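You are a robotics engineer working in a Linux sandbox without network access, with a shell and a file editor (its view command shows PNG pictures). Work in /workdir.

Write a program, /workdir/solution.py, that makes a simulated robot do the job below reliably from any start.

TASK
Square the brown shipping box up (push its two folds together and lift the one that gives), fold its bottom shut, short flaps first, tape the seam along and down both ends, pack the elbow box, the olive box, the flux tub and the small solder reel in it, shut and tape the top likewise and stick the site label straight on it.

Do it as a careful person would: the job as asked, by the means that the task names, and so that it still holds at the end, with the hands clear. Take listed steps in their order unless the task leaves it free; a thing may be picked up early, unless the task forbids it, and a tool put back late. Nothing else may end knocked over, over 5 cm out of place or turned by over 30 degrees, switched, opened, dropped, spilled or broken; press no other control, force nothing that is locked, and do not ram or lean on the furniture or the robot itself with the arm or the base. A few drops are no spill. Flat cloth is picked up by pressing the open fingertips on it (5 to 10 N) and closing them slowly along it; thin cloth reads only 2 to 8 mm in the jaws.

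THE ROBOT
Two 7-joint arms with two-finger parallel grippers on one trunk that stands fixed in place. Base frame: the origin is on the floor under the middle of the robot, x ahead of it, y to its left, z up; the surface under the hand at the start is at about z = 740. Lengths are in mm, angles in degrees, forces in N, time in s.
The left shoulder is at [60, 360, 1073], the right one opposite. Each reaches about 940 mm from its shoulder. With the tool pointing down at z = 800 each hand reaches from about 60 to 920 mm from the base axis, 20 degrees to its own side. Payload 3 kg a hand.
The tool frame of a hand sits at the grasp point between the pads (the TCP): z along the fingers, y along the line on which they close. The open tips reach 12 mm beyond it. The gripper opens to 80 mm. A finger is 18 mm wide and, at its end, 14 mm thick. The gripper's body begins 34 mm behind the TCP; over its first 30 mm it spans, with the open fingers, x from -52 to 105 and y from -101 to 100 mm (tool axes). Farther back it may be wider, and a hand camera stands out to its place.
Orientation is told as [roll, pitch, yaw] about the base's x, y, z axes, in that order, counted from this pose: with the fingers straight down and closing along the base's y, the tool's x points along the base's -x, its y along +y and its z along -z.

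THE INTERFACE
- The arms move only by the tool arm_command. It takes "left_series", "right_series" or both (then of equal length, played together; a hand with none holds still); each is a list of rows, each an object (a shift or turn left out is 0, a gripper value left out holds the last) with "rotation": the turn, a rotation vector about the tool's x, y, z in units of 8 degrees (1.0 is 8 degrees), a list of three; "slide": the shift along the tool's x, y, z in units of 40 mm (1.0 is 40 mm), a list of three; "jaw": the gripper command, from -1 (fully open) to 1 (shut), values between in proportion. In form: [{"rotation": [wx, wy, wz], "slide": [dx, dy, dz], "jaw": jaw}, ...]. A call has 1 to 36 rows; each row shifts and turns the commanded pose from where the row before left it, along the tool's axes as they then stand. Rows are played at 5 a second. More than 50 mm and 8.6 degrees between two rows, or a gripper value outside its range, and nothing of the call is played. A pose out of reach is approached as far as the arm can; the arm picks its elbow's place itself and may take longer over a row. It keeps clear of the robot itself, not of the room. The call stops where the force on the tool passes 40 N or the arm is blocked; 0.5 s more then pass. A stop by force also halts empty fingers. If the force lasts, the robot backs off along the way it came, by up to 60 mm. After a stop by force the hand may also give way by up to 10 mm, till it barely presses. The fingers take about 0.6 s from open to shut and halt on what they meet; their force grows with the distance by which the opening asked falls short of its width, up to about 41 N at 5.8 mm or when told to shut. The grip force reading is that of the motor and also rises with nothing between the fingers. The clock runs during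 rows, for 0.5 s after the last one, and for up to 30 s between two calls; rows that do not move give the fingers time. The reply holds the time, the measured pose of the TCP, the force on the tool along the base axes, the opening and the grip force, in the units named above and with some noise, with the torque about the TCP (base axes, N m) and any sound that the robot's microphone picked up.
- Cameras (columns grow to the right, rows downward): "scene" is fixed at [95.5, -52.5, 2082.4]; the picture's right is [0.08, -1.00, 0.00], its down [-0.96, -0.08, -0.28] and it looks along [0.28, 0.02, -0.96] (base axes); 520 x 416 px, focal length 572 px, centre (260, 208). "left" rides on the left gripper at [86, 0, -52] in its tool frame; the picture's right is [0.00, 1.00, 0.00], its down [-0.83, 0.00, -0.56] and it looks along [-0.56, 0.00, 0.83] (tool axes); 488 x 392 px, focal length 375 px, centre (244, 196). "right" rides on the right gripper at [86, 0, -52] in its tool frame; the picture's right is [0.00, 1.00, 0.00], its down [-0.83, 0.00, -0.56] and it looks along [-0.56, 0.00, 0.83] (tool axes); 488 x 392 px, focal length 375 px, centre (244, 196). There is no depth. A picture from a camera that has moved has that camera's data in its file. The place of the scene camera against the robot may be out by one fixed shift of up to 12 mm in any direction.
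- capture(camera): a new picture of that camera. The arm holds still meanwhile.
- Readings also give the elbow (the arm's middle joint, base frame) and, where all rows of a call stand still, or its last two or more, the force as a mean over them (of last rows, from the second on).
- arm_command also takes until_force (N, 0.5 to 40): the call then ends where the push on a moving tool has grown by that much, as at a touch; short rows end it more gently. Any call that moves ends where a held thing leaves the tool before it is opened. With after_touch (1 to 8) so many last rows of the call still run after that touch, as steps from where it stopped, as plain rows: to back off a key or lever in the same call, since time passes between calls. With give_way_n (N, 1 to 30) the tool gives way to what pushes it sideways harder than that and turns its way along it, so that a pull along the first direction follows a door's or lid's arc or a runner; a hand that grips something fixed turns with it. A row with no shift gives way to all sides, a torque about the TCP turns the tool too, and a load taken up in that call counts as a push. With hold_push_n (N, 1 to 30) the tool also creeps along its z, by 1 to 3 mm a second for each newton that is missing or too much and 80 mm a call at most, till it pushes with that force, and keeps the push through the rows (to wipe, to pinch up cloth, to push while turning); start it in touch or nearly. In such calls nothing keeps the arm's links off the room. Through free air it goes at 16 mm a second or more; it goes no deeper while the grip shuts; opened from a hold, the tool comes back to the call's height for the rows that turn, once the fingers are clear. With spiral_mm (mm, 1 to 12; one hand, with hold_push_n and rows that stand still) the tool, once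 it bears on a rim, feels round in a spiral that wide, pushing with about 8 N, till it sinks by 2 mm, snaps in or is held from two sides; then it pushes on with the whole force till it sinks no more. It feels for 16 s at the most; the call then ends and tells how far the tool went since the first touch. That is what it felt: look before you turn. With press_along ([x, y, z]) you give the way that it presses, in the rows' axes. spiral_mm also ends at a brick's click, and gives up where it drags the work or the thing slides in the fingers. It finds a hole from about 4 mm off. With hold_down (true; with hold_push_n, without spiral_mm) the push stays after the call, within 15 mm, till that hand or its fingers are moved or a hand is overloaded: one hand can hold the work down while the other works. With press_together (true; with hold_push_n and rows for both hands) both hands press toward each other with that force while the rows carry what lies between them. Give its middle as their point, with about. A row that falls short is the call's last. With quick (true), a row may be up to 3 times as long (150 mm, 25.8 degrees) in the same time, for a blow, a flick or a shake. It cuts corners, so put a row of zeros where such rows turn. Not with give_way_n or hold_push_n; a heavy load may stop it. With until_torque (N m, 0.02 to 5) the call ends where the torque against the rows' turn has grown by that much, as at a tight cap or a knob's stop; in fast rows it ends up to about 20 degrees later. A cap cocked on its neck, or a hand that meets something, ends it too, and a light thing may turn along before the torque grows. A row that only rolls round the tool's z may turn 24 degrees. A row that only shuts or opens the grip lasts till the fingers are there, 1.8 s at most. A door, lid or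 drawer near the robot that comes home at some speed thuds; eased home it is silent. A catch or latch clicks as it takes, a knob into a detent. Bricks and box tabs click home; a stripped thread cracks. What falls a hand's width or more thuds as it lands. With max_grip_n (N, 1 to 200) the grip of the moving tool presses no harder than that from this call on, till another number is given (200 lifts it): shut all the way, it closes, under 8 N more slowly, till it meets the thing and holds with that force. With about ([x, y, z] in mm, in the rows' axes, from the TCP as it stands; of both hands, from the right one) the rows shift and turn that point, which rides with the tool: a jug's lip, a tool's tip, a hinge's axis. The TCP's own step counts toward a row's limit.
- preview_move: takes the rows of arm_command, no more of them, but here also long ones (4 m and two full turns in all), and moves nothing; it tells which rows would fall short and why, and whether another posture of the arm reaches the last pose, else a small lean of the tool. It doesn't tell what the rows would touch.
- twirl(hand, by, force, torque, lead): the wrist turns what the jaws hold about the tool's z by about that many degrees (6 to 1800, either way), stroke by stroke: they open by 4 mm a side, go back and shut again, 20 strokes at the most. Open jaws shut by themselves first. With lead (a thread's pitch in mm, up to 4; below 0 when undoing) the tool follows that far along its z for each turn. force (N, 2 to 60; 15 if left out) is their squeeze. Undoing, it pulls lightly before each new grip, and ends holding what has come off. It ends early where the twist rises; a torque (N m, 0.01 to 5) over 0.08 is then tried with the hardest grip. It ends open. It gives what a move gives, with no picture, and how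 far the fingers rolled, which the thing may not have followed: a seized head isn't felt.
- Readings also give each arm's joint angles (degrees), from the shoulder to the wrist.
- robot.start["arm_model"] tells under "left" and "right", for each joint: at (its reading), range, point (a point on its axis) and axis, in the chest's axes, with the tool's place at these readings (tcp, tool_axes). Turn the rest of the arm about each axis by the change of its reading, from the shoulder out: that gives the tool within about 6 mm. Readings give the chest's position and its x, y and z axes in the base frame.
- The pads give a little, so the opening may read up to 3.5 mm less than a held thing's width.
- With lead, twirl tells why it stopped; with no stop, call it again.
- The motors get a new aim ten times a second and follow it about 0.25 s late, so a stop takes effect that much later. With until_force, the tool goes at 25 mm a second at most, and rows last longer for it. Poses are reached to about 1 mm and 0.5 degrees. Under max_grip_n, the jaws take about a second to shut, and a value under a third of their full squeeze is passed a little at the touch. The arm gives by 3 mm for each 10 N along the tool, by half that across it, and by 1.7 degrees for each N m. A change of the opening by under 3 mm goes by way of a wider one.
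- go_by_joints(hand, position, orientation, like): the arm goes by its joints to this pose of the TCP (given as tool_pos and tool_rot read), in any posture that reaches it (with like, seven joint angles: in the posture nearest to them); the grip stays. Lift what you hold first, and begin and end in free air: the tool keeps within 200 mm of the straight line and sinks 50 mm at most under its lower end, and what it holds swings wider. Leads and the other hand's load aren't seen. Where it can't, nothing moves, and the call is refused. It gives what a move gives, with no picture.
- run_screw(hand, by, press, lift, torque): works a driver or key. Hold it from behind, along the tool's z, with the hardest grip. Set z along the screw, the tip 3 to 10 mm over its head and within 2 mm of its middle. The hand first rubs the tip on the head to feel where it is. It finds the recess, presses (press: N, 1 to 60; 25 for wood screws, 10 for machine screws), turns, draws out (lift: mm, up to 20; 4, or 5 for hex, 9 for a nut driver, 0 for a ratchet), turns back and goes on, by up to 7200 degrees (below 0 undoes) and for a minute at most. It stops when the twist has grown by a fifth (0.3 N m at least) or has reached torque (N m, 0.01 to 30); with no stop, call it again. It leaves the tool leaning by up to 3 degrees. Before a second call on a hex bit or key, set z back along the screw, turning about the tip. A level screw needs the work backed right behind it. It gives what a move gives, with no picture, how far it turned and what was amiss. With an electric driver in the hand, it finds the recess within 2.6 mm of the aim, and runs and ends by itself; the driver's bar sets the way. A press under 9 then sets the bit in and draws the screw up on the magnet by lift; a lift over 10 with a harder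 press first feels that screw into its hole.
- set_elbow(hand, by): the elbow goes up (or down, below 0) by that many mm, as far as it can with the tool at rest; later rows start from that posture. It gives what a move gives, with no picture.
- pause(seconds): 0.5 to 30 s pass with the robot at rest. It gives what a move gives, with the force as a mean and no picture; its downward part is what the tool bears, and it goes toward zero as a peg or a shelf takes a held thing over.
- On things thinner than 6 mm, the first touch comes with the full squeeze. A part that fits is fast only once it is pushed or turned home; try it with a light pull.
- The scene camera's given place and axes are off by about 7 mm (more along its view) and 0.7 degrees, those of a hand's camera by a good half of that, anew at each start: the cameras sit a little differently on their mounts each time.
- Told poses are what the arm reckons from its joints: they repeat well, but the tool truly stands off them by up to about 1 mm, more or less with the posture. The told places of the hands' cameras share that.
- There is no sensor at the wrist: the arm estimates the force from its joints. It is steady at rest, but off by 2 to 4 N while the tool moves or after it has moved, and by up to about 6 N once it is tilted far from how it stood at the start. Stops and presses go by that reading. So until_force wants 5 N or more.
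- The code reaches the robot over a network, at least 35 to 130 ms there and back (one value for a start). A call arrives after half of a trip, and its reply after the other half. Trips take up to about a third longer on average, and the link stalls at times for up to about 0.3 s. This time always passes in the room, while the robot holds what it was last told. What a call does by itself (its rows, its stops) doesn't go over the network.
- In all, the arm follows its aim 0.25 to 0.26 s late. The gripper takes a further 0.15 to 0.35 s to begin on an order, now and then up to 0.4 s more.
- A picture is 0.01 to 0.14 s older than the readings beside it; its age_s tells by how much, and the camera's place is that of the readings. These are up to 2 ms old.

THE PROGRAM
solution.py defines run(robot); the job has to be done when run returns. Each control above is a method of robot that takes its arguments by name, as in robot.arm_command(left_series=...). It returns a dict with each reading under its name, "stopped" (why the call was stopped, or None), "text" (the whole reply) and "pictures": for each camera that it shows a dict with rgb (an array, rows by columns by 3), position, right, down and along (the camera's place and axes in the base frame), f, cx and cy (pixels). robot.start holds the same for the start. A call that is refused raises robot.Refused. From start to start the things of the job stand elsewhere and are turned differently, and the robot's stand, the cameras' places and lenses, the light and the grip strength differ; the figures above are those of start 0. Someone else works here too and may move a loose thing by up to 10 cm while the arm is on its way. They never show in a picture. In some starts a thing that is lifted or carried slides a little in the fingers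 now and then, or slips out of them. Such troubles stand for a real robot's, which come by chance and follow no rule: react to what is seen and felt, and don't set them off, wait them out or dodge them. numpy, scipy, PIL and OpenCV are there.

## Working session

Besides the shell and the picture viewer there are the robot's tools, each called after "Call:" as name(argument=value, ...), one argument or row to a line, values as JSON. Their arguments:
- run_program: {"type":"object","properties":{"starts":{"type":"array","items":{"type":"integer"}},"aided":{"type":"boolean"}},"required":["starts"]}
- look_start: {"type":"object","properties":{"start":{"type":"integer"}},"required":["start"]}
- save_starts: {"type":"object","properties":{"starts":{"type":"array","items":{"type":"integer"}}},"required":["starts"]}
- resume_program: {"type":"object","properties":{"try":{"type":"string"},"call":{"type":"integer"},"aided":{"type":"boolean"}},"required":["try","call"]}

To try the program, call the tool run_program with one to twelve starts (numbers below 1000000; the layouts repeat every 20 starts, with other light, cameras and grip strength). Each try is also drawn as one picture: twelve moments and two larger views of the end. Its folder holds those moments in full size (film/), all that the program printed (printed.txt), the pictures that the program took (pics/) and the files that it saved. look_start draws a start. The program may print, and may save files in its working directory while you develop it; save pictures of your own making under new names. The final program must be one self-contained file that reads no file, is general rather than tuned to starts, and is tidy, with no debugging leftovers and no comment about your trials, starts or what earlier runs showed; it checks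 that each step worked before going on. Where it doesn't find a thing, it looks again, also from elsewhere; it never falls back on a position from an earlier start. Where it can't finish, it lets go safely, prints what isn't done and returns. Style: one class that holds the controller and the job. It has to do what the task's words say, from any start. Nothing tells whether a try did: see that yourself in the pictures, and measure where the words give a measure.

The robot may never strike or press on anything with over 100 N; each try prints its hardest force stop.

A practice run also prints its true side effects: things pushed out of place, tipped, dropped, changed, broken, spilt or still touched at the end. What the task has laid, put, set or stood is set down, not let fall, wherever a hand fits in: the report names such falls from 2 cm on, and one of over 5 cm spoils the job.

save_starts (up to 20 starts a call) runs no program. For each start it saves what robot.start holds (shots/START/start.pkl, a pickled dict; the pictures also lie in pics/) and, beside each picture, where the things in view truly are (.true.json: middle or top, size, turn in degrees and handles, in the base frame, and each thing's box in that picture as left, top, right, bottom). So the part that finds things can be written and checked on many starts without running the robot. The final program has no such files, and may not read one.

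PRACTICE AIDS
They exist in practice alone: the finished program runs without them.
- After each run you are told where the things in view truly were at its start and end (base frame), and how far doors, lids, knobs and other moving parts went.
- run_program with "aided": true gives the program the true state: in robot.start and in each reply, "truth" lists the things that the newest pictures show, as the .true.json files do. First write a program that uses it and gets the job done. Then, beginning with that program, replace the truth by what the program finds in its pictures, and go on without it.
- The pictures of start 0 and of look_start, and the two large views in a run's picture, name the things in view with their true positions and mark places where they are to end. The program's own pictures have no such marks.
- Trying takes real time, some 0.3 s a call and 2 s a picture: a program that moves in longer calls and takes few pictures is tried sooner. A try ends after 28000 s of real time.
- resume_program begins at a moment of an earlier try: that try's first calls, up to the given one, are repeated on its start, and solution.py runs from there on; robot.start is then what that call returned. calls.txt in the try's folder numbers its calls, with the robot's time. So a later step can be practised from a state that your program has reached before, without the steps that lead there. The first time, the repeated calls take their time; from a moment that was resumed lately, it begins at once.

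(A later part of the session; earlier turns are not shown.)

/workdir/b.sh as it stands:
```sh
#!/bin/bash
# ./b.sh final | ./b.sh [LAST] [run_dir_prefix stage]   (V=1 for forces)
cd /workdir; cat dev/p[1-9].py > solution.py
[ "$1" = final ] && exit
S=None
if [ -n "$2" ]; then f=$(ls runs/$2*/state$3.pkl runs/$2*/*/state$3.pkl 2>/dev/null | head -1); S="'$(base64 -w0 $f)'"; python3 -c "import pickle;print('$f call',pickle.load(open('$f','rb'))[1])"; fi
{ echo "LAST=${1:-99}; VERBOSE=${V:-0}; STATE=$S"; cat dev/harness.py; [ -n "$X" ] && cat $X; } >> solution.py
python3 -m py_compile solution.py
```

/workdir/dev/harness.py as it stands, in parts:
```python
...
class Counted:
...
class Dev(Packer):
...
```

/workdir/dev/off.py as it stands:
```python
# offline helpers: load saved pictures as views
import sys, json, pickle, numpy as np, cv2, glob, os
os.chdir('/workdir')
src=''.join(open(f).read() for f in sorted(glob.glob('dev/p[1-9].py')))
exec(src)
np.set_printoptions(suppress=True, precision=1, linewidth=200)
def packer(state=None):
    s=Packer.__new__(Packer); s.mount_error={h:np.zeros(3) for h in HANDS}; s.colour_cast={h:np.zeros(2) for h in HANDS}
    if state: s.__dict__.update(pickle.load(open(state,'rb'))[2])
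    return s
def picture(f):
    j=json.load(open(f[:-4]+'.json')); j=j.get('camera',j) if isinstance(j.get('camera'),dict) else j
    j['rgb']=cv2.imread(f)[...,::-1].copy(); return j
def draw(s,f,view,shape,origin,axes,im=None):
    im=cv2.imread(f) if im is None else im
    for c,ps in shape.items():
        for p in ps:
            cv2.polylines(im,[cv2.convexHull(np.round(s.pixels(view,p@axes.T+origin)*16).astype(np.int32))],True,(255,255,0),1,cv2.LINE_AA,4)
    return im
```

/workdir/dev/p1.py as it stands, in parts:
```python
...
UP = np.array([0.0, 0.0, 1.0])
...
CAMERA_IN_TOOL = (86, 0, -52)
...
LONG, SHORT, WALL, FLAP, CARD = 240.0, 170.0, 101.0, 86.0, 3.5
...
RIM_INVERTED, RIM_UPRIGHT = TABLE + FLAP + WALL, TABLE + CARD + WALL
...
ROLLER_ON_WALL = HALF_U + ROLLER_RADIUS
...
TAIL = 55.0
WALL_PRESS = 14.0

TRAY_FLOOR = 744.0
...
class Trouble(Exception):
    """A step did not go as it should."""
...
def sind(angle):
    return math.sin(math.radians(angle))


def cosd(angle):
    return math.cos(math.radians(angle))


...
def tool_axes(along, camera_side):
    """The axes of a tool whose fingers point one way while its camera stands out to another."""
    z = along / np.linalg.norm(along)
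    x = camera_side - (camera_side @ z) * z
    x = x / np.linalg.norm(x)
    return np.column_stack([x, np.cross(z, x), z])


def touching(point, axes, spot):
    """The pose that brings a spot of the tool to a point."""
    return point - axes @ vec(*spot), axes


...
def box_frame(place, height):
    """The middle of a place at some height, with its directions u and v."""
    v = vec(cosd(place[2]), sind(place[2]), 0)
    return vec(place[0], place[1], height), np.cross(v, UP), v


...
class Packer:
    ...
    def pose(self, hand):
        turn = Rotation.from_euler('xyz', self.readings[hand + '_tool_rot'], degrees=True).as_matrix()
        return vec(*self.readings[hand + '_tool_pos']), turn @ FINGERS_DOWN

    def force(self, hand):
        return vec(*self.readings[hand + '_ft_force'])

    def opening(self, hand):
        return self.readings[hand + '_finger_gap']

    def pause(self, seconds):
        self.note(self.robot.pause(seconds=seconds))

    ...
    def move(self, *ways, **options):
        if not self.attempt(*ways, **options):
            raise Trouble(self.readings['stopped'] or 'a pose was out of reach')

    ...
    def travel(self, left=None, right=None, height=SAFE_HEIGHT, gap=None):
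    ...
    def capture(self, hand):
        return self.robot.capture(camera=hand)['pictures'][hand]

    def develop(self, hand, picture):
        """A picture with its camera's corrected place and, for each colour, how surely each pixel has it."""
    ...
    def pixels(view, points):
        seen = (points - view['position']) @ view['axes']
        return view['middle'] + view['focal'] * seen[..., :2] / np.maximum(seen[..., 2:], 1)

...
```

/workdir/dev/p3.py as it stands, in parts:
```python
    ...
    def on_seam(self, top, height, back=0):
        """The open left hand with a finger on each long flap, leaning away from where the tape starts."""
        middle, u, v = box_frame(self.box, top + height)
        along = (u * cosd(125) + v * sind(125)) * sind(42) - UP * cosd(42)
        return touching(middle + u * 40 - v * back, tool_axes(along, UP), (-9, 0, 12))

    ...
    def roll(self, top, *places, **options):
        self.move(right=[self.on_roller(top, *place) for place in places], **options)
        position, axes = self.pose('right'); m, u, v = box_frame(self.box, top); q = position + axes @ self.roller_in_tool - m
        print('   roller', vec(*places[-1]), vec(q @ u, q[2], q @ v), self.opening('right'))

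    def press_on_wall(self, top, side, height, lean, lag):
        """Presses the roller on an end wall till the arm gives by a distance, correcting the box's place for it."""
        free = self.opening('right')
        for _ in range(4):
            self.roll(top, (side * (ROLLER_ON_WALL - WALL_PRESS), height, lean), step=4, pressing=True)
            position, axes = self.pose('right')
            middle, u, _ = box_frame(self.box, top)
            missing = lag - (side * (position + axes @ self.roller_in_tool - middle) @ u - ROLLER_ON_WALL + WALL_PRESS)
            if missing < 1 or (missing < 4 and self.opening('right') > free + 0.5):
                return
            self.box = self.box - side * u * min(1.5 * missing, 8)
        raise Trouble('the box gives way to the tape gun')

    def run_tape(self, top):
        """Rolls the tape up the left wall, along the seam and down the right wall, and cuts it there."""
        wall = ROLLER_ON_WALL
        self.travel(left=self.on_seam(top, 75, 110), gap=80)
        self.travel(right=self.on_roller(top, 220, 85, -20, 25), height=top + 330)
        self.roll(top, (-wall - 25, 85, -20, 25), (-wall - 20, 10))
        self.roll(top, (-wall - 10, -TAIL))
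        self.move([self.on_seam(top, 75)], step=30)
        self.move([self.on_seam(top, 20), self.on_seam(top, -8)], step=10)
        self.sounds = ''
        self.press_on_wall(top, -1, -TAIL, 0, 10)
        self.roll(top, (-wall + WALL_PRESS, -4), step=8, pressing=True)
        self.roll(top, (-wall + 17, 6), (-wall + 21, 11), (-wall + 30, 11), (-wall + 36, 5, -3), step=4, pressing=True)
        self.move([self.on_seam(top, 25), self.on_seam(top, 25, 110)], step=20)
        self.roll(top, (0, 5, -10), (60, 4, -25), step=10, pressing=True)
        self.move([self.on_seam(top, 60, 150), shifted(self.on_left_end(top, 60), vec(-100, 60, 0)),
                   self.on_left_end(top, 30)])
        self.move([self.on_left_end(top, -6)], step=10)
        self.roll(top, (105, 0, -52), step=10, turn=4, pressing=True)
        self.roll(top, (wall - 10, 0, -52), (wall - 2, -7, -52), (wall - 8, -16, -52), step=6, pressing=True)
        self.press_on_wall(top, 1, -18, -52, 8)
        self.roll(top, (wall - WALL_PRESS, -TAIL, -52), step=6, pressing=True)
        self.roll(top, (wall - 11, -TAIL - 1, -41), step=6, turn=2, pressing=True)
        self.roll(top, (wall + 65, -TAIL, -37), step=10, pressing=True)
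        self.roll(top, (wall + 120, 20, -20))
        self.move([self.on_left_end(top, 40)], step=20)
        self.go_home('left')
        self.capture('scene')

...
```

Call:
resume_program(
  try="048_start9",
  call=58,
  aided=true,
)

```text
start 9: the program ran to its end; ended at 217 s after 19 calls; force stops 0; side effects: order box back bottom is still touched; order box front bottom is still touched; order gun is still touched; picture: runs/049_start9/film.png
truly, at the start (base frame, mm): brown shipping box middle [445.0, -85.0, 742.0], turned -90.0 degrees; elbow box middle [450.0, 225.0, 764.0], turned -90.0 degrees; brown shipping box inside top [400.0, -85.0, 828.0], turned -90.0 degrees; olive box middle [360.0, 128.0, 760.0], turned -90.0 degrees; flux tub middle [450.0, 125.0, 764.0], turned -90.0 degrees; small solder reel middle [360.0, 230.0, 759.0], turned -90.0 degrees; site label middle [589.0, 140.0, 815.0], turned -90.0 degrees; brown shipping box front top flap middle [539.0, -85.0, 742.0], turned to 0.0 degrees (shut 90.0, open 0.0); brown shipping box back top flap middle [539.0, -255.0, 752.0], turned to 0.0 degrees (shut 90.0, open 0.0); brown shipping box left top flap middle [535.0, -50.0, 749.0], turned to 0.0 degrees (shut 90.0, open 0.0); shipping box leaflet middle [815.0, -170.0, 873.0], turned -90.0 degrees; brown shipping box back wall middle [445.0, -255.0, 752.0], turned to 178.0 degrees (shut 90.0, open 0.0); brown shipping box left wall middle [445.0, -50.0, 749.0], turned to 2.0 degrees (shut 90.0, open 0.0); brown shipping box front bottom flap middle [351.0, -85.0, 742.0], turned to 0.0 degrees (shut 90.0, open 0.0); brown shipping box left bottom flap middle [355.0, -50.0, 749.0], turned to 0.0 degrees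 (shut 90.0, open 0.0); brown shipping box back bottom flap middle [351.0, -255.0, 752.0], turned to 0.0 degrees (shut 90.0, open 0.0)
truly, at the end (base frame, mm): brown shipping box middle [403.0, -161.0, 876.0], turned -86.0 degrees; elbow box middle [450.0, 225.0, 764.0], turned -90.0 degrees; olive box middle [360.0, 128.0, 760.0], turned -90.0 degrees; flux tub middle [450.0, 125.0, 764.0], turned -90.0 degrees; small solder reel middle [360.0, 230.0, 759.0], turned -90.0 degrees; site label middle [589.0, 140.0, 815.0], turned -90.0 degrees; brown shipping box left bottom flap middle [483.0, -80.0, 922.0], turned to 90.9 degrees (shut 90.0, open 0.0); brown shipping box left wall middle [482.0, -37.0, 876.0], turned to 87.7 degrees (shut 90.0, open 0.0); brown shipping box front bottom flap middle [446.0, -158.0, 927.0], turned to 90.3 degrees (shut 90.0, open 0.0); brown shipping box back bottom flap middle [533.0, -159.0, 927.0], turned to 90.2 degrees (shut 90.0, open 0.0); red tape gun middle [501.0, -330.0, 1057.0], turned 91.0 degrees; brown shipping box left top flap middle [482.0, -37.0, 786.0], turned to 0.0 degrees (shut 90.0, open 0.0); brown shipping box right bottom flap middle [496.0, -237.0, 923.0], turned to 90.7 degrees (shut 90.0, open 0.0); brown shipping box back top flap middle [576.0, -156.0, 783.0], turned to 0.8 degrees (shut 90.0, open 0.0); brown shipping box front top flap middle [404.0, -161.0, 783.0], turned to 2.0 degrees (shut 90.0, open 0.0); brown shipping box right wall middle [498.0, -280.0, 876.0], turned to 87.7 degrees (shut 90.0, open 0.0)
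truly, parts that move: brown shipping box front top flap turns from 90 (shut) to 0 (open) degrees: 0 at the start, 0 to 3.8 on the way, 2 at the end; brown shipping box back top flap turns from 90 (shut) to 0 (open) degrees: 0 at the start, -1.2 to 0.8 on the way, 0.8 at the end; brown shipping box left top flap turns from 90 (shut) to 0 (open) degrees: 0 at the start, 0 to 0 on the way, 0 at the end; brown shipping box back wall turns from 90 (shut) to 0 (open) degrees: 178 at the start, 49.3 to 178 on the way, 92.3 at the end; brown shipping box left wall turns from 90 (shut) to 0 (open) degrees: 2 at the start, 2 to 130.7 on the way, 87.7 at the end; brown shipping box front bottom flap turns from 90 (shut) to 0 (open) degrees: 0 at the start, 0 to 90.3 on the way, 90.3 at the end; brown shipping box left bottom flap turns from 90 (shut) to 0 (open) degrees: 0 at the start, 0 to 150 on the way, 90.9 at the end; brown shipping box back bottom flap turns from 90 (shut) to 0 (open) degrees: 0 at the start, 0 to 90.3 on the way, 90.2 at the end
== 5 tape (call 58)
   roller [-156.1   10. ] [-160.    11.8   -1.6] 21.8
   roller [-146.1  -55. ] [-145.1  -55.    -0.6] 21.8
[65 press_on_wall:715] F [0.  0.  9.4] [ 0.5  4.5 -3.1] 79.5 21.8
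   roller [-122.1  -55.     0. ] [-131.5  -54.7    0.2] 21.8
[66 run_tape:735] F [0.8 0.4 9.3] [ 1.3  4.2 -4.6] 79.5 21.8
   roller [-122.1   -4. ] [-131.    -4.9   -0.4] 21.8
[67 run_tape:736] heard: rip, rip
[67 run_tape:736] F [ 0.4  0.4 10.1] [1.7 1.1 7.8] 79.5 21.8
   roller [-100.1    5.    -3. ] [-100.4   11.1   -0.1] 21.8
[69 run_tape:738] heard: rip, rip, rip, rip
[69 run_tape:738] F [-1.3  0.6 -1.9] [3.  0.6 4.7] 79.5 21.8
   roller [ 60.   4. -25.] [56.7 10.8  1.5] 21.8
[72 run_tape:742] heard: rip, rip
[72 run_tape:742] F [-2.7  0.5 11.6] [ 1.3 -0.9  2.6] 79.5 22.2
   roller [105.   0. -52.] [103.9   5.7  -0.1] 22.2
[73 run_tape:743] heard: rip
[73 run_tape:743] F [-2.3  1.3 11.8] [ 1.2 -2.3  7.7] 79.5 22.6
   roller [128.1 -16.  -52. ] [121.7  -1.    1. ] 22.6
[74 press_on_wall:715] F [-2.1  1.2 11.3] [ 0.3 -3.6  8.1] 79.5 22.9
   roller [122.1 -18.  -52. ] [116.2  -3.6   0.9] 22.9
[75 press_on_wall:715] heard: rip
[75 press_on_wall:715] F [-1.8  1.6 11. ] [ 1.7 -2.4  6.5] 79.5 22.9
   roller [122.1 -18.  -52. ] [115.5  -3.6   1.3] 22.9
[76 press_on_wall:715] F [-1.6  2.2 11.7] [ 2.1 -2.8  6.6] 79.5 22.9
   roller [122.1 -18.  -52. ] [116.8  -4.1   0.8] 22.9
[77 press_on_wall:715] F [-1.9  1.6 11.7] [ 1.4 -3.1  7. ] 79.5 22.9
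   roller [122.1 -18.  -52. ] [116.2  -4.2   1.2] 22.9
TROUBLE the box gives way to the tape gun ['<lambda>:765', 'run_tape:744']
```

```bash
cd /workdir; cat > dev/x.py <<'EOF'
def run(robot):
    s = Dev(Counted(robot)); s.__dict__.update({k: v for k, v in pickle.loads(base64.b64decode(STATE))[2].items() if k != 'aim'})
    top = RIM_INVERTED + CARD; wall = ROLLER_ON_WALL
    s.roll(top, (-wall - 8, -95))
    for d, h in ((9, -95), (12, -75), (15, -55), (18, -35)):
        s.roll(top, (-wall + d, h), step=4, pressing=True); s.roll(top, (-wall + d, h + 20), step=5, pressing=True); s.pause(1); print(s.force('right'), s.readings['right_wrist_torque'])
    for d in (24, 30):
        s.roll(top, (-wall + d, -15), step=4, pressing=True); s.pause(1); print(s.force('right'), s.readings['right_wrist_torque'])
    s.roll(top, (-wall + 10, -15), (-wall - 30, -15), (-wall - 30, 100, -20, 25), step=10, pressing=True)
    s.move([s.on_seam(top, 75), s.on_seam(top, 75, 110)], step=20)
    s.roll(top, (400, 100, -20, 25))
    middle, u, v = box_frame(s.box, top); side = -1
    axes = tool_axes(-UP * cosd(18) - side * u * sind(18), side * u)
    s.travel(left=touching(middle + side * u * 300 + UP * 100, axes, CAMERA_IN_TOOL), gap=80); s.capture('left')
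EOF
X=dev/x.py V=0 ./b.sh 9 048 5
```

```text
runs/048_start9/state5.pkl call 58
```

Call:
resume_program(
  try="049_start9",
  call=64,
)

```text
start 9: the program ran to its end; ended at 222 s after 22 calls; force stops 0; side effects: order gun is still touched; picture: runs/050_start9/film.png
truly, at the start (base frame, mm): brown shipping box middle [445.0, -85.0, 742.0], turned -90.0 degrees; elbow box middle [450.0, 225.0, 764.0], turned -90.0 degrees; brown shipping box inside top [400.0, -85.0, 828.0], turned -90.0 degrees; olive box middle [360.0, 128.0, 760.0], turned -90.0 degrees; flux tub middle [450.0, 125.0, 764.0], turned -90.0 degrees; small solder reel middle [360.0, 230.0, 759.0], turned -90.0 degrees; site label middle [589.0, 140.0, 815.0], turned -90.0 degrees; brown shipping box front top flap middle [539.0, -85.0, 742.0], turned to 0.0 degrees (shut 90.0, open 0.0); brown shipping box back top flap middle [539.0, -255.0, 752.0], turned to 0.0 degrees (shut 90.0, open 0.0); brown shipping box left top flap middle [535.0, -50.0, 749.0], turned to 0.0 degrees (shut 90.0, open 0.0); shipping box leaflet middle [815.0, -170.0, 873.0], turned -90.0 degrees; brown shipping box back wall middle [445.0, -255.0, 752.0], turned to 178.0 degrees (shut 90.0, open 0.0); brown shipping box left wall middle [445.0, -50.0, 749.0], turned to 2.0 degrees (shut 90.0, open 0.0); brown shipping box front bottom flap middle [351.0, -85.0, 742.0], turned to 0.0 degrees (shut 90.0, open 0.0); brown shipping box left bottom flap middle [355.0, -50.0, 749.0], turned to 0.0 degrees (shut 90.0, open 0.0); brown shipping box back bottom flap middle [351.0, -255.0, 752.0], turned to 0.0 degrees (shut 90.0, open 0.0)
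truly, at the end (base frame, mm): brown shipping box middle [404.0, -160.0, 876.0], turned -87.0 degrees; elbow box middle [450.0, 225.0, 764.0], turned -90.0 degrees; brown shipping box inside top [491.0, -155.0, 921.0], turned -87.0 degrees; olive box middle [360.0, 128.0, 760.0], turned -90.0 degrees; flux tub middle [450.0, 125.0, 764.0], turned -90.0 degrees; small solder reel middle [360.0, 230.0, 759.0], turned -90.0 degrees; site label middle [589.0, 140.0, 815.0], turned -90.0 degrees; brown shipping box left bottom flap middle [485.0, -80.0, 923.0], turned to 90.9 degrees (shut 90.0, open 0.0); brown shipping box left wall middle [484.0, -37.0, 876.0], turned to 87.7 degrees (shut 90.0, open 0.0); red tape gun middle [536.0, -555.0, 1178.0], turned 89.0 degrees; brown shipping box front bottom flap middle [439.0, -158.0, 953.0], turned to 53.4 degrees (shut 90.0, open 0.0); brown shipping box back bottom flap middle [543.0, -159.0, 953.0], turned to 53.4 degrees (shut 90.0, open 0.0); brown shipping box left top flap middle [484.0, -37.0, 787.0], turned to 0.0 degrees (shut 90.0, open 0.0); brown shipping box back wall middle [578.0, -157.0, 876.0], turned to 92.3 degrees (shut 90.0, open 0.0); label feeder middle [615.0, 140.0, 777.0], turned -90.0 degrees; brown shipping box right bottom flap middle [497.0, -237.0, 923.0], turned to 90.7 degrees (shut 90.0, open 0.0)
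truly, parts that move: brown shipping box front top flap turns from 90 (shut) to 0 (open) degrees: 0 at the start, 0 to 1.4 on the way, 1.4 at the end; brown shipping box back top flap turns from 90 (shut) to 0 (open) degrees: 0 at the start, -1.1 to 0 on the way, -1 at the end; brown shipping box left top flap turns from 90 (shut) to 0 (open) degrees: 0 at the start, 0 to 0 on the way, 0 at the end; brown shipping box back wall turns from 90 (shut) to 0 (open) degrees: 178 at the start, 92.3 to 178 on the way, 92.3 at the end; brown shipping box left wall turns from 90 (shut) to 0 (open) degrees: 2 at the start, 2 to 87.7 on the way, 87.7 at the end; brown shipping box front bottom flap turns from 90 (shut) to 0 (open) degrees: 0 at the start, 0 to 90.3 on the way, 53.4 at the end; brown shipping box left bottom flap turns from 90 (shut) to 0 (open) degrees: 0 at the start, 0 to 91 on the way, 90.9 at the end; brown shipping box back bottom flap turns from 90 (shut) to 0 (open) degrees: 0 at the start, 0 to 90.3 on the way, 53.4 at the end
   roller [-144.1  -95. ] [-144.3  -94.5    2. ] 21.8
   roller [-127.1  -95. ] [-133.8  -95.2    1.2] 21.8
   roller [-127.1  -75. ] [-133.5  -75.5    1.7] 21.8
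[ 1.5  2.7 -4.1] [0.74, 0.18, -0.24]
   roller [-124.1  -75. ] [-133.   -75.4    1.4] 21.8
   roller [-124.1  -55. ] [-132.5  -55.4    1.5] 21.8
[ 1.6  2.5 -4.6] [1.05, 0.18, -0.23]
   roller [-121.1  -55. ] [-131.8  -55.6    1.5] 21.8
[9 run:837] heard: rip
   roller [-121.1  -35. ] [-130.8  -35.6    1.6] 21.8
[ 1.3  3.5 -3.8] [0.75, 0.21, -0.41]
[11 run:837] heard: rip
   roller [-118.1  -35. ] [-130.   -35.3    1.4] 21.8
[12 run:837] heard: rip
   roller [-118.1  -15. ] [-129.3  -15.3    1.1] 21.8
[ 2.   4.2 -5.4] [1.05, 0.06, -0.24]
   roller [-112.1  -15. ] [-126.2  -15.6    0.9] 22.2
[ 0.   5.4 -5. ] [1.1, 0.06, -0.22]
   roller [-106.1  -15. ] [-119.6  -15.1    0.9] 22.6
[ 0.2  6.  -3.4] [1.32, 0.07, -0.22]
[18 run:840] heard: snap
   roller [-166.1  100.   -20.    25. ] [-166.   100.5   26.6] 21.8
   roller [400. 100. -20.  25.] [398.7 100.4  23.7] 21.8
```

```bash
cd /workdir; cp $(ls runs/050_start9/pics/*left.png | tail -1) v/m.png; python3 - <<'EOF'
exec(open('/workdir/dev/off.py').read())
s=packer('runs/048_start9/state5.pkl'); f=sorted(glob.glob('runs/050_start9/pics/*left.png'))[-1]
v=s.develop('left',picture(f)); m,u,w=box_frame(s.box,930.5); im=cv2.imread(f)
for h in (0,-20,-40,-60,-80,-100):
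    p=s.pixels(v,m-u*121.5+UP*h+w*40); cv2.putText(im,'-- %d'%h,(int(p[0]),int(p[1])+4),0,0.4,(255,255,0))
cv2.imwrite('v/m.png',cv2.resize(np.hstack([im,cv2.cvtColor(((v['colours']['tape']+1)*127).astype(np.uint8),8)]),None,fx=1.3,fy=1.3))
EOF
```

```text
(no output)
```

View /workdir/v/m.png

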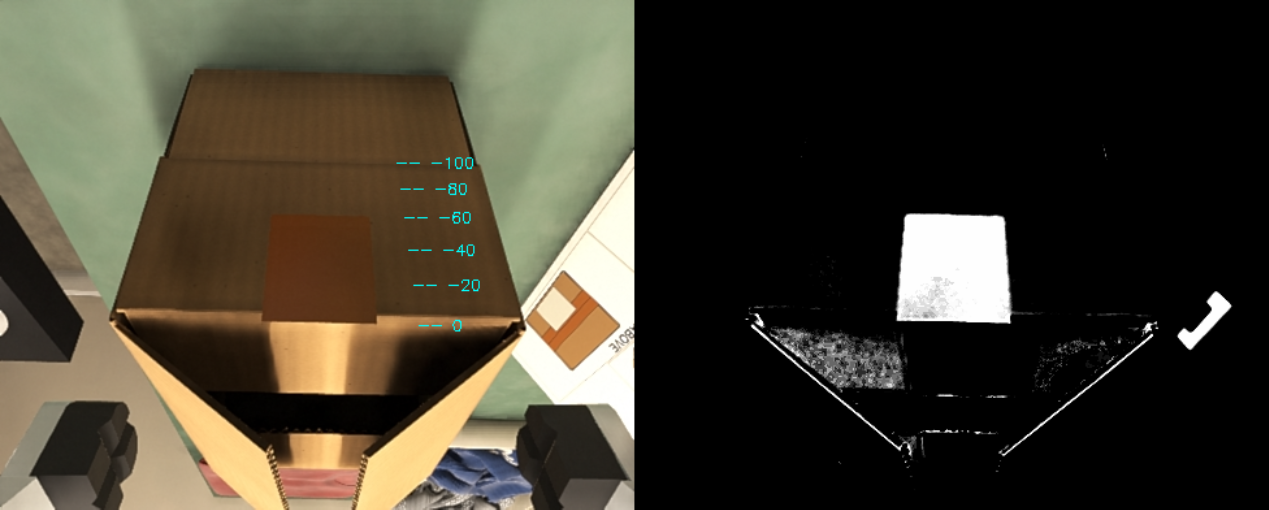

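```bash
cd /workdir; python3 - <<'EOF'
p=open('dev/p3.py').read()
old=p[p.index("    def press_on_wall"):p.index("    def run_tape")]
new='''    def roller_lag(self):
        """How far the arm has given way at the roller, along the seam and upwards."""
        (position, axes), (aim, aimed_axes) = self.pose('right'), self.aim['right']
        lag = position - aim + (axes - aimed_axes) @ self.roller_in_tool
        return lag @ box_frame(self.box, 0)[1], lag[2]

    def press_on_wall(self, top, place, lag):
        """Presses the roller on an end wall till the arm gives way by a distance, correcting the box's place."""
        free, side = self.opening('right'), np.sign(place[0])
        for _ in range(4):
            self.roll(top, place, step=4, pressing=True)
            missing = lag - side * self.roller_lag()[0]
            if missing < 0.7 or (missing < 4 and self.opening('right') > free + 0.6):
                return
            self.box = self.box - side * box_frame(self.box, 0)[1] * min(1.5 * missing, 8)
        raise Trouble('the box gives way to the tape gun')

'''
p=p.replace(old,new)
old=p[p.index("        self.press_on_wall(top, -1"):p.index("        self.move([self.on_seam(top, 25), self.on_seam(top, 25, 110)]")]
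new='''        self.press_on_wall(top, (-wall + 18, -TAIL), 12)
        self.roll(top, (-wall + 18, -4), step=6, pressing=True)
        self.roll(top, (-wall + 19, 6), (-wall + 22, 11), (-wall + 30, 10), (-wall + 38, 5, -3), step=4, pressing=True)
'''
p=p.replace(old,new)
old=p[p.index("        self.roll(top, (wall - 10, 0, -52)"):p.index("        self.roll(top, (wall + 65")]
new='''        for beyond in (3, 9, 15):
            self.roll(top, (wall + beyond, 0, -52), (wall + beyond, -6, -52), step=6, pressing=True)
            if self.roller_lag()[1] < 4:
                break
        self.press_on_wall(top, (wall - 14, -6, -52), 9)
        self.roll(top, (wall - 14, -TAIL + 5, -52), step=6, pressing=True)
        self.roll(top, (wall - 11, -TAIL + 2, -41), step=6, turn=2, pressing=True)
'''
p=p.replace(old,new)
open('dev/p3.py','w').write(p)
p=open('dev/p1.py').read()
p=p.replace("WALL_PRESS = 14.0\n","")
open('dev/p1.py','w').write(p)
EOF
V=1 ./b.sh 8 048 5
```

```text
runs/048_start9/state5.pkl call 58
```

Call:
resume_program(
  try="048_start9",
  call=58,
  aided=true,
)

```text
start 9: the program ran to its end; ended at 245 s after 30 calls; force stops 0; side effects: none; picture: runs/051_start9/film.png
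truly, at the start (base frame, mm): brown shipping box middle [445.0, -85.0, 742.0], turned -90.0 degrees; elbow box middle [450.0, 225.0, 764.0], turned -90.0 degrees; brown shipping box inside top [400.0, -85.0, 828.0], turned -90.0 degrees; olive box middle [360.0, 128.0, 760.0], turned -90.0 degrees; flux tub middle [450.0, 125.0, 764.0], turned -90.0 degrees; small solder reel middle [360.0, 230.0, 759.0], turned -90.0 degrees; site label middle [589.0, 140.0, 815.0], turned -90.0 degrees; brown shipping box front top flap middle [539.0, -85.0, 742.0], turned to 0.0 degrees (shut 90.0, open 0.0); brown shipping box back top flap middle [539.0, -255.0, 752.0], turned to 0.0 degrees (shut 90.0, open 0.0); brown shipping box left top flap middle [535.0, -50.0, 749.0], turned to 0.0 degrees (shut 90.0, open 0.0); shipping box leaflet middle [815.0, -170.0, 873.0], turned -90.0 degrees; brown shipping box back wall middle [445.0, -255.0, 752.0], turned to 178.0 degrees (shut 90.0, open 0.0); brown shipping box left wall middle [445.0, -50.0, 749.0], turned to 2.0 degrees (shut 90.0, open 0.0); brown shipping box front bottom flap middle [351.0, -85.0, 742.0], turned to 0.0 degrees (shut 90.0, open 0.0); brown shipping box left bottom flap middle [355.0, -50.0, 749.0], turned to 0.0 degrees (shut 90.0, open 0.0); brown shipping box back bottom flap middle [351.0, -255.0, 752.0], turned to 0.0 degrees (shut 90.0, open 0.0)
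truly, at the end (base frame, mm): brown shipping box middle [402.0, -161.0, 876.0], turned -86.0 degrees; elbow box middle [450.0, 225.0, 764.0], turned -90.0 degrees; brown shipping box inside top [489.0, -155.0, 921.0], turned -86.0 degrees; olive box middle [360.0, 128.0, 760.0], turned -90.0 degrees; flux tub middle [450.0, 125.0, 764.0], turned -90.0 degrees; small solder reel middle [360.0, 230.0, 759.0], turned -90.0 degrees; site label middle [589.0, 140.0, 815.0], turned -90.0 degrees; red tape gun middle [463.0, -489.0, 769.0], turned 1.0 degrees; brown shipping box front top flap middle [404.0, -161.0, 783.0], turned to 2.1 degrees (shut 90.0, open 0.0); brown shipping box front bottom flap middle [445.0, -158.0, 927.0], turned to 90.3 degrees (shut 90.0, open 0.0); brown shipping box back bottom flap middle [533.0, -159.0, 927.0], turned to 90.2 degrees (shut 90.0, open 0.0); brown shipping box back top flap middle [575.0, -156.0, 783.0], turned to 1.0 degrees (shut 90.0, open 0.0); order tray middle [405.0, 180.0, 746.0], turned -90.0 degrees; brown shipping box left wall middle [481.0, -37.0, 876.0], turned to 87.7 degrees (shut 90.0, open 0.0); label feeder middle [615.0, 140.0, 777.0], turned -90.0 degrees; brown shipping box left bottom flap middle [482.0, -80.0, 923.0], turned to 90.9 degrees (shut 90.0, open 0.0)
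truly, parts that move: brown shipping box front top flap turns from 90 (shut) to 0 (open) degrees: 0 at the start, 0 to 4 on the way, 2.1 at the end; brown shipping box back top flap turns from 90 (shut) to 0 (open) degrees: 0 at the start, -1 to 1.2 on the way, 1 at the end; brown shipping box left top flap turns from 90 (shut) to 0 (open) degrees: 0 at the start, 0 to 0 on the way, 0 at the end; brown shipping box back wall turns from 90 (shut) to 0 (open) degrees: 178 at the start, 92.3 to 178 on the way, 92.3 at the end; brown shipping box left wall turns from 90 (shut) to 0 (open) degrees: 2 at the start, 2 to 87.7 on the way, 87.7 at the end; brown shipping box front bottom flap turns from 90 (shut) to 0 (open) degrees: 0 at the start, 0 to 90.3 on the way, 90.3 at the end; brown shipping box left bottom flap turns from 90 (shut) to 0 (open) degrees: 0 at the start, 0 to 91 on the way, 90.9 at the end; brown shipping box back bottom flap turns from 90 (shut) to 0 (open) degrees: 0 at the start, 0 to 90.3 on the way, 90.2 at the end
== 5 tape (call 58)
   roller [-156.1   10. ] [-159.4   13.5   -0.9] 21.8
   roller [-146.1  -55. ] [-146.3  -55.3   -0.2] 21.8
[65 press_on_wall:720] F [-0.2 -0.3  9.7] [ 0.   4.8 -3.8] 79.2 21.8
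   roller [-118.1  -55. ] [-128.9  -54.6   -0. ] 21.8
[66 press_on_wall:720] F [ 0.1 -0.1  8.8] [ 0.1  4.8 -3.6] 79.2 22.2
   roller [-118.1  -55. ] [-130.   -54.8   -0.2] 22.2
[67 run_tape:738] heard: rip, rip
[67 run_tape:738] F [ 0.7 -0.5  9. ] [ 1.3  3.4 -4.7] 79.2 22.2
   roller [-118.1   -4. ] [-128.7   -3.9   -1.1] 22.2
[68 run_tape:739] heard: rip, rip
[68 run_tape:739] F [0.8 0.2 9.3] [2.6 1.9 8.6] 79.2 21.8
   roller [-98.1   5.   -3. ] [-99.   11.4  -0.2] 21.8
[70 run_tape:741] heard: rip, rip, rip, rip
[70 run_tape:741] F [-2.5 -1.3 -1.6] [0.6 1.2 5.9] 79.5 21.8
   roller [ 60.   4. -25.] [54.1 11.1  0. ] 21.8
[73 run_tape:745] heard: rip, rip
[73 run_tape:745] F [-4.2  1.1 14.3] [0.7 0.7 1.6] 79.5 22.2
   roller [105.   0. -52.] [102.4   5.1  -1.5] 22.2
[74 run_tape:747] heard: rip
[74 run_tape:747] F [-3.7  3.1 12.2] [ 0.7 -1.6 -2.4] 79.5 22.2
   roller [139.1  -6.  -52. ] [142.9  -9.1  -0.7] 22.2
[75 press_on_wall:720] heard: rip
[75 press_on_wall:720] F [-3.7  3.5 12.4] [ 2.3 -6.3 -3.5] 79.5 22.2
   roller [122.1  -6.  -52. ] [130.5  -9.3   0.4] 22.2
[76 run_tape:751] heard: rip
[76 run_tape:751] F [-2.9  1.8 12.5] [ 0.3 -5.5 -3. ] 79.5 22.2
   roller [122.1 -50.  -52. ] [129.7 -52.1   0.8] 22.2
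[77 run_tape:752] heard: snap
[77 run_tape:752] F [-2.4  1.6 12.7] [ 1.6 -3.2 -5. ] 79.5 22.6
   roller [125.1 -53.  -41. ] [129.5 -52.8  -0.6] 22.6
[78 run_tape:753] F [-2.3  1.2 11.4] [ 0.9 -0.1 -4.2] 79.5 22.6
   roller [201.1 -55.  -37. ] [201.7 -52.5   0.2] 22.6
   roller [256.1  20.  -20. ] [252.6  20.9  -0.8] 22.2
== 6 put back (call 82)
[84 put_gun_back:681] STOP stopped in row 8 (right hand): the force on the tool changed by as much as was asked; the commanded pose now l [ 449.2  299.3 1149.7] [ 530.  -504.3 1010.2]
[88 put_gun_back:685] right hand out of reach, approached as far as the arm can: row 3 (row 3: the arm can't take that pose from this posture; short by 20.0 mm and 0.0 degrees)
[88 put_gun_back:685] LIMIT right [  53.    -3.8  -87.7  170.4  -22.6   10.6 -193. ]
TROUBLE a pose was out of reach ['put_gun_back:685']
```

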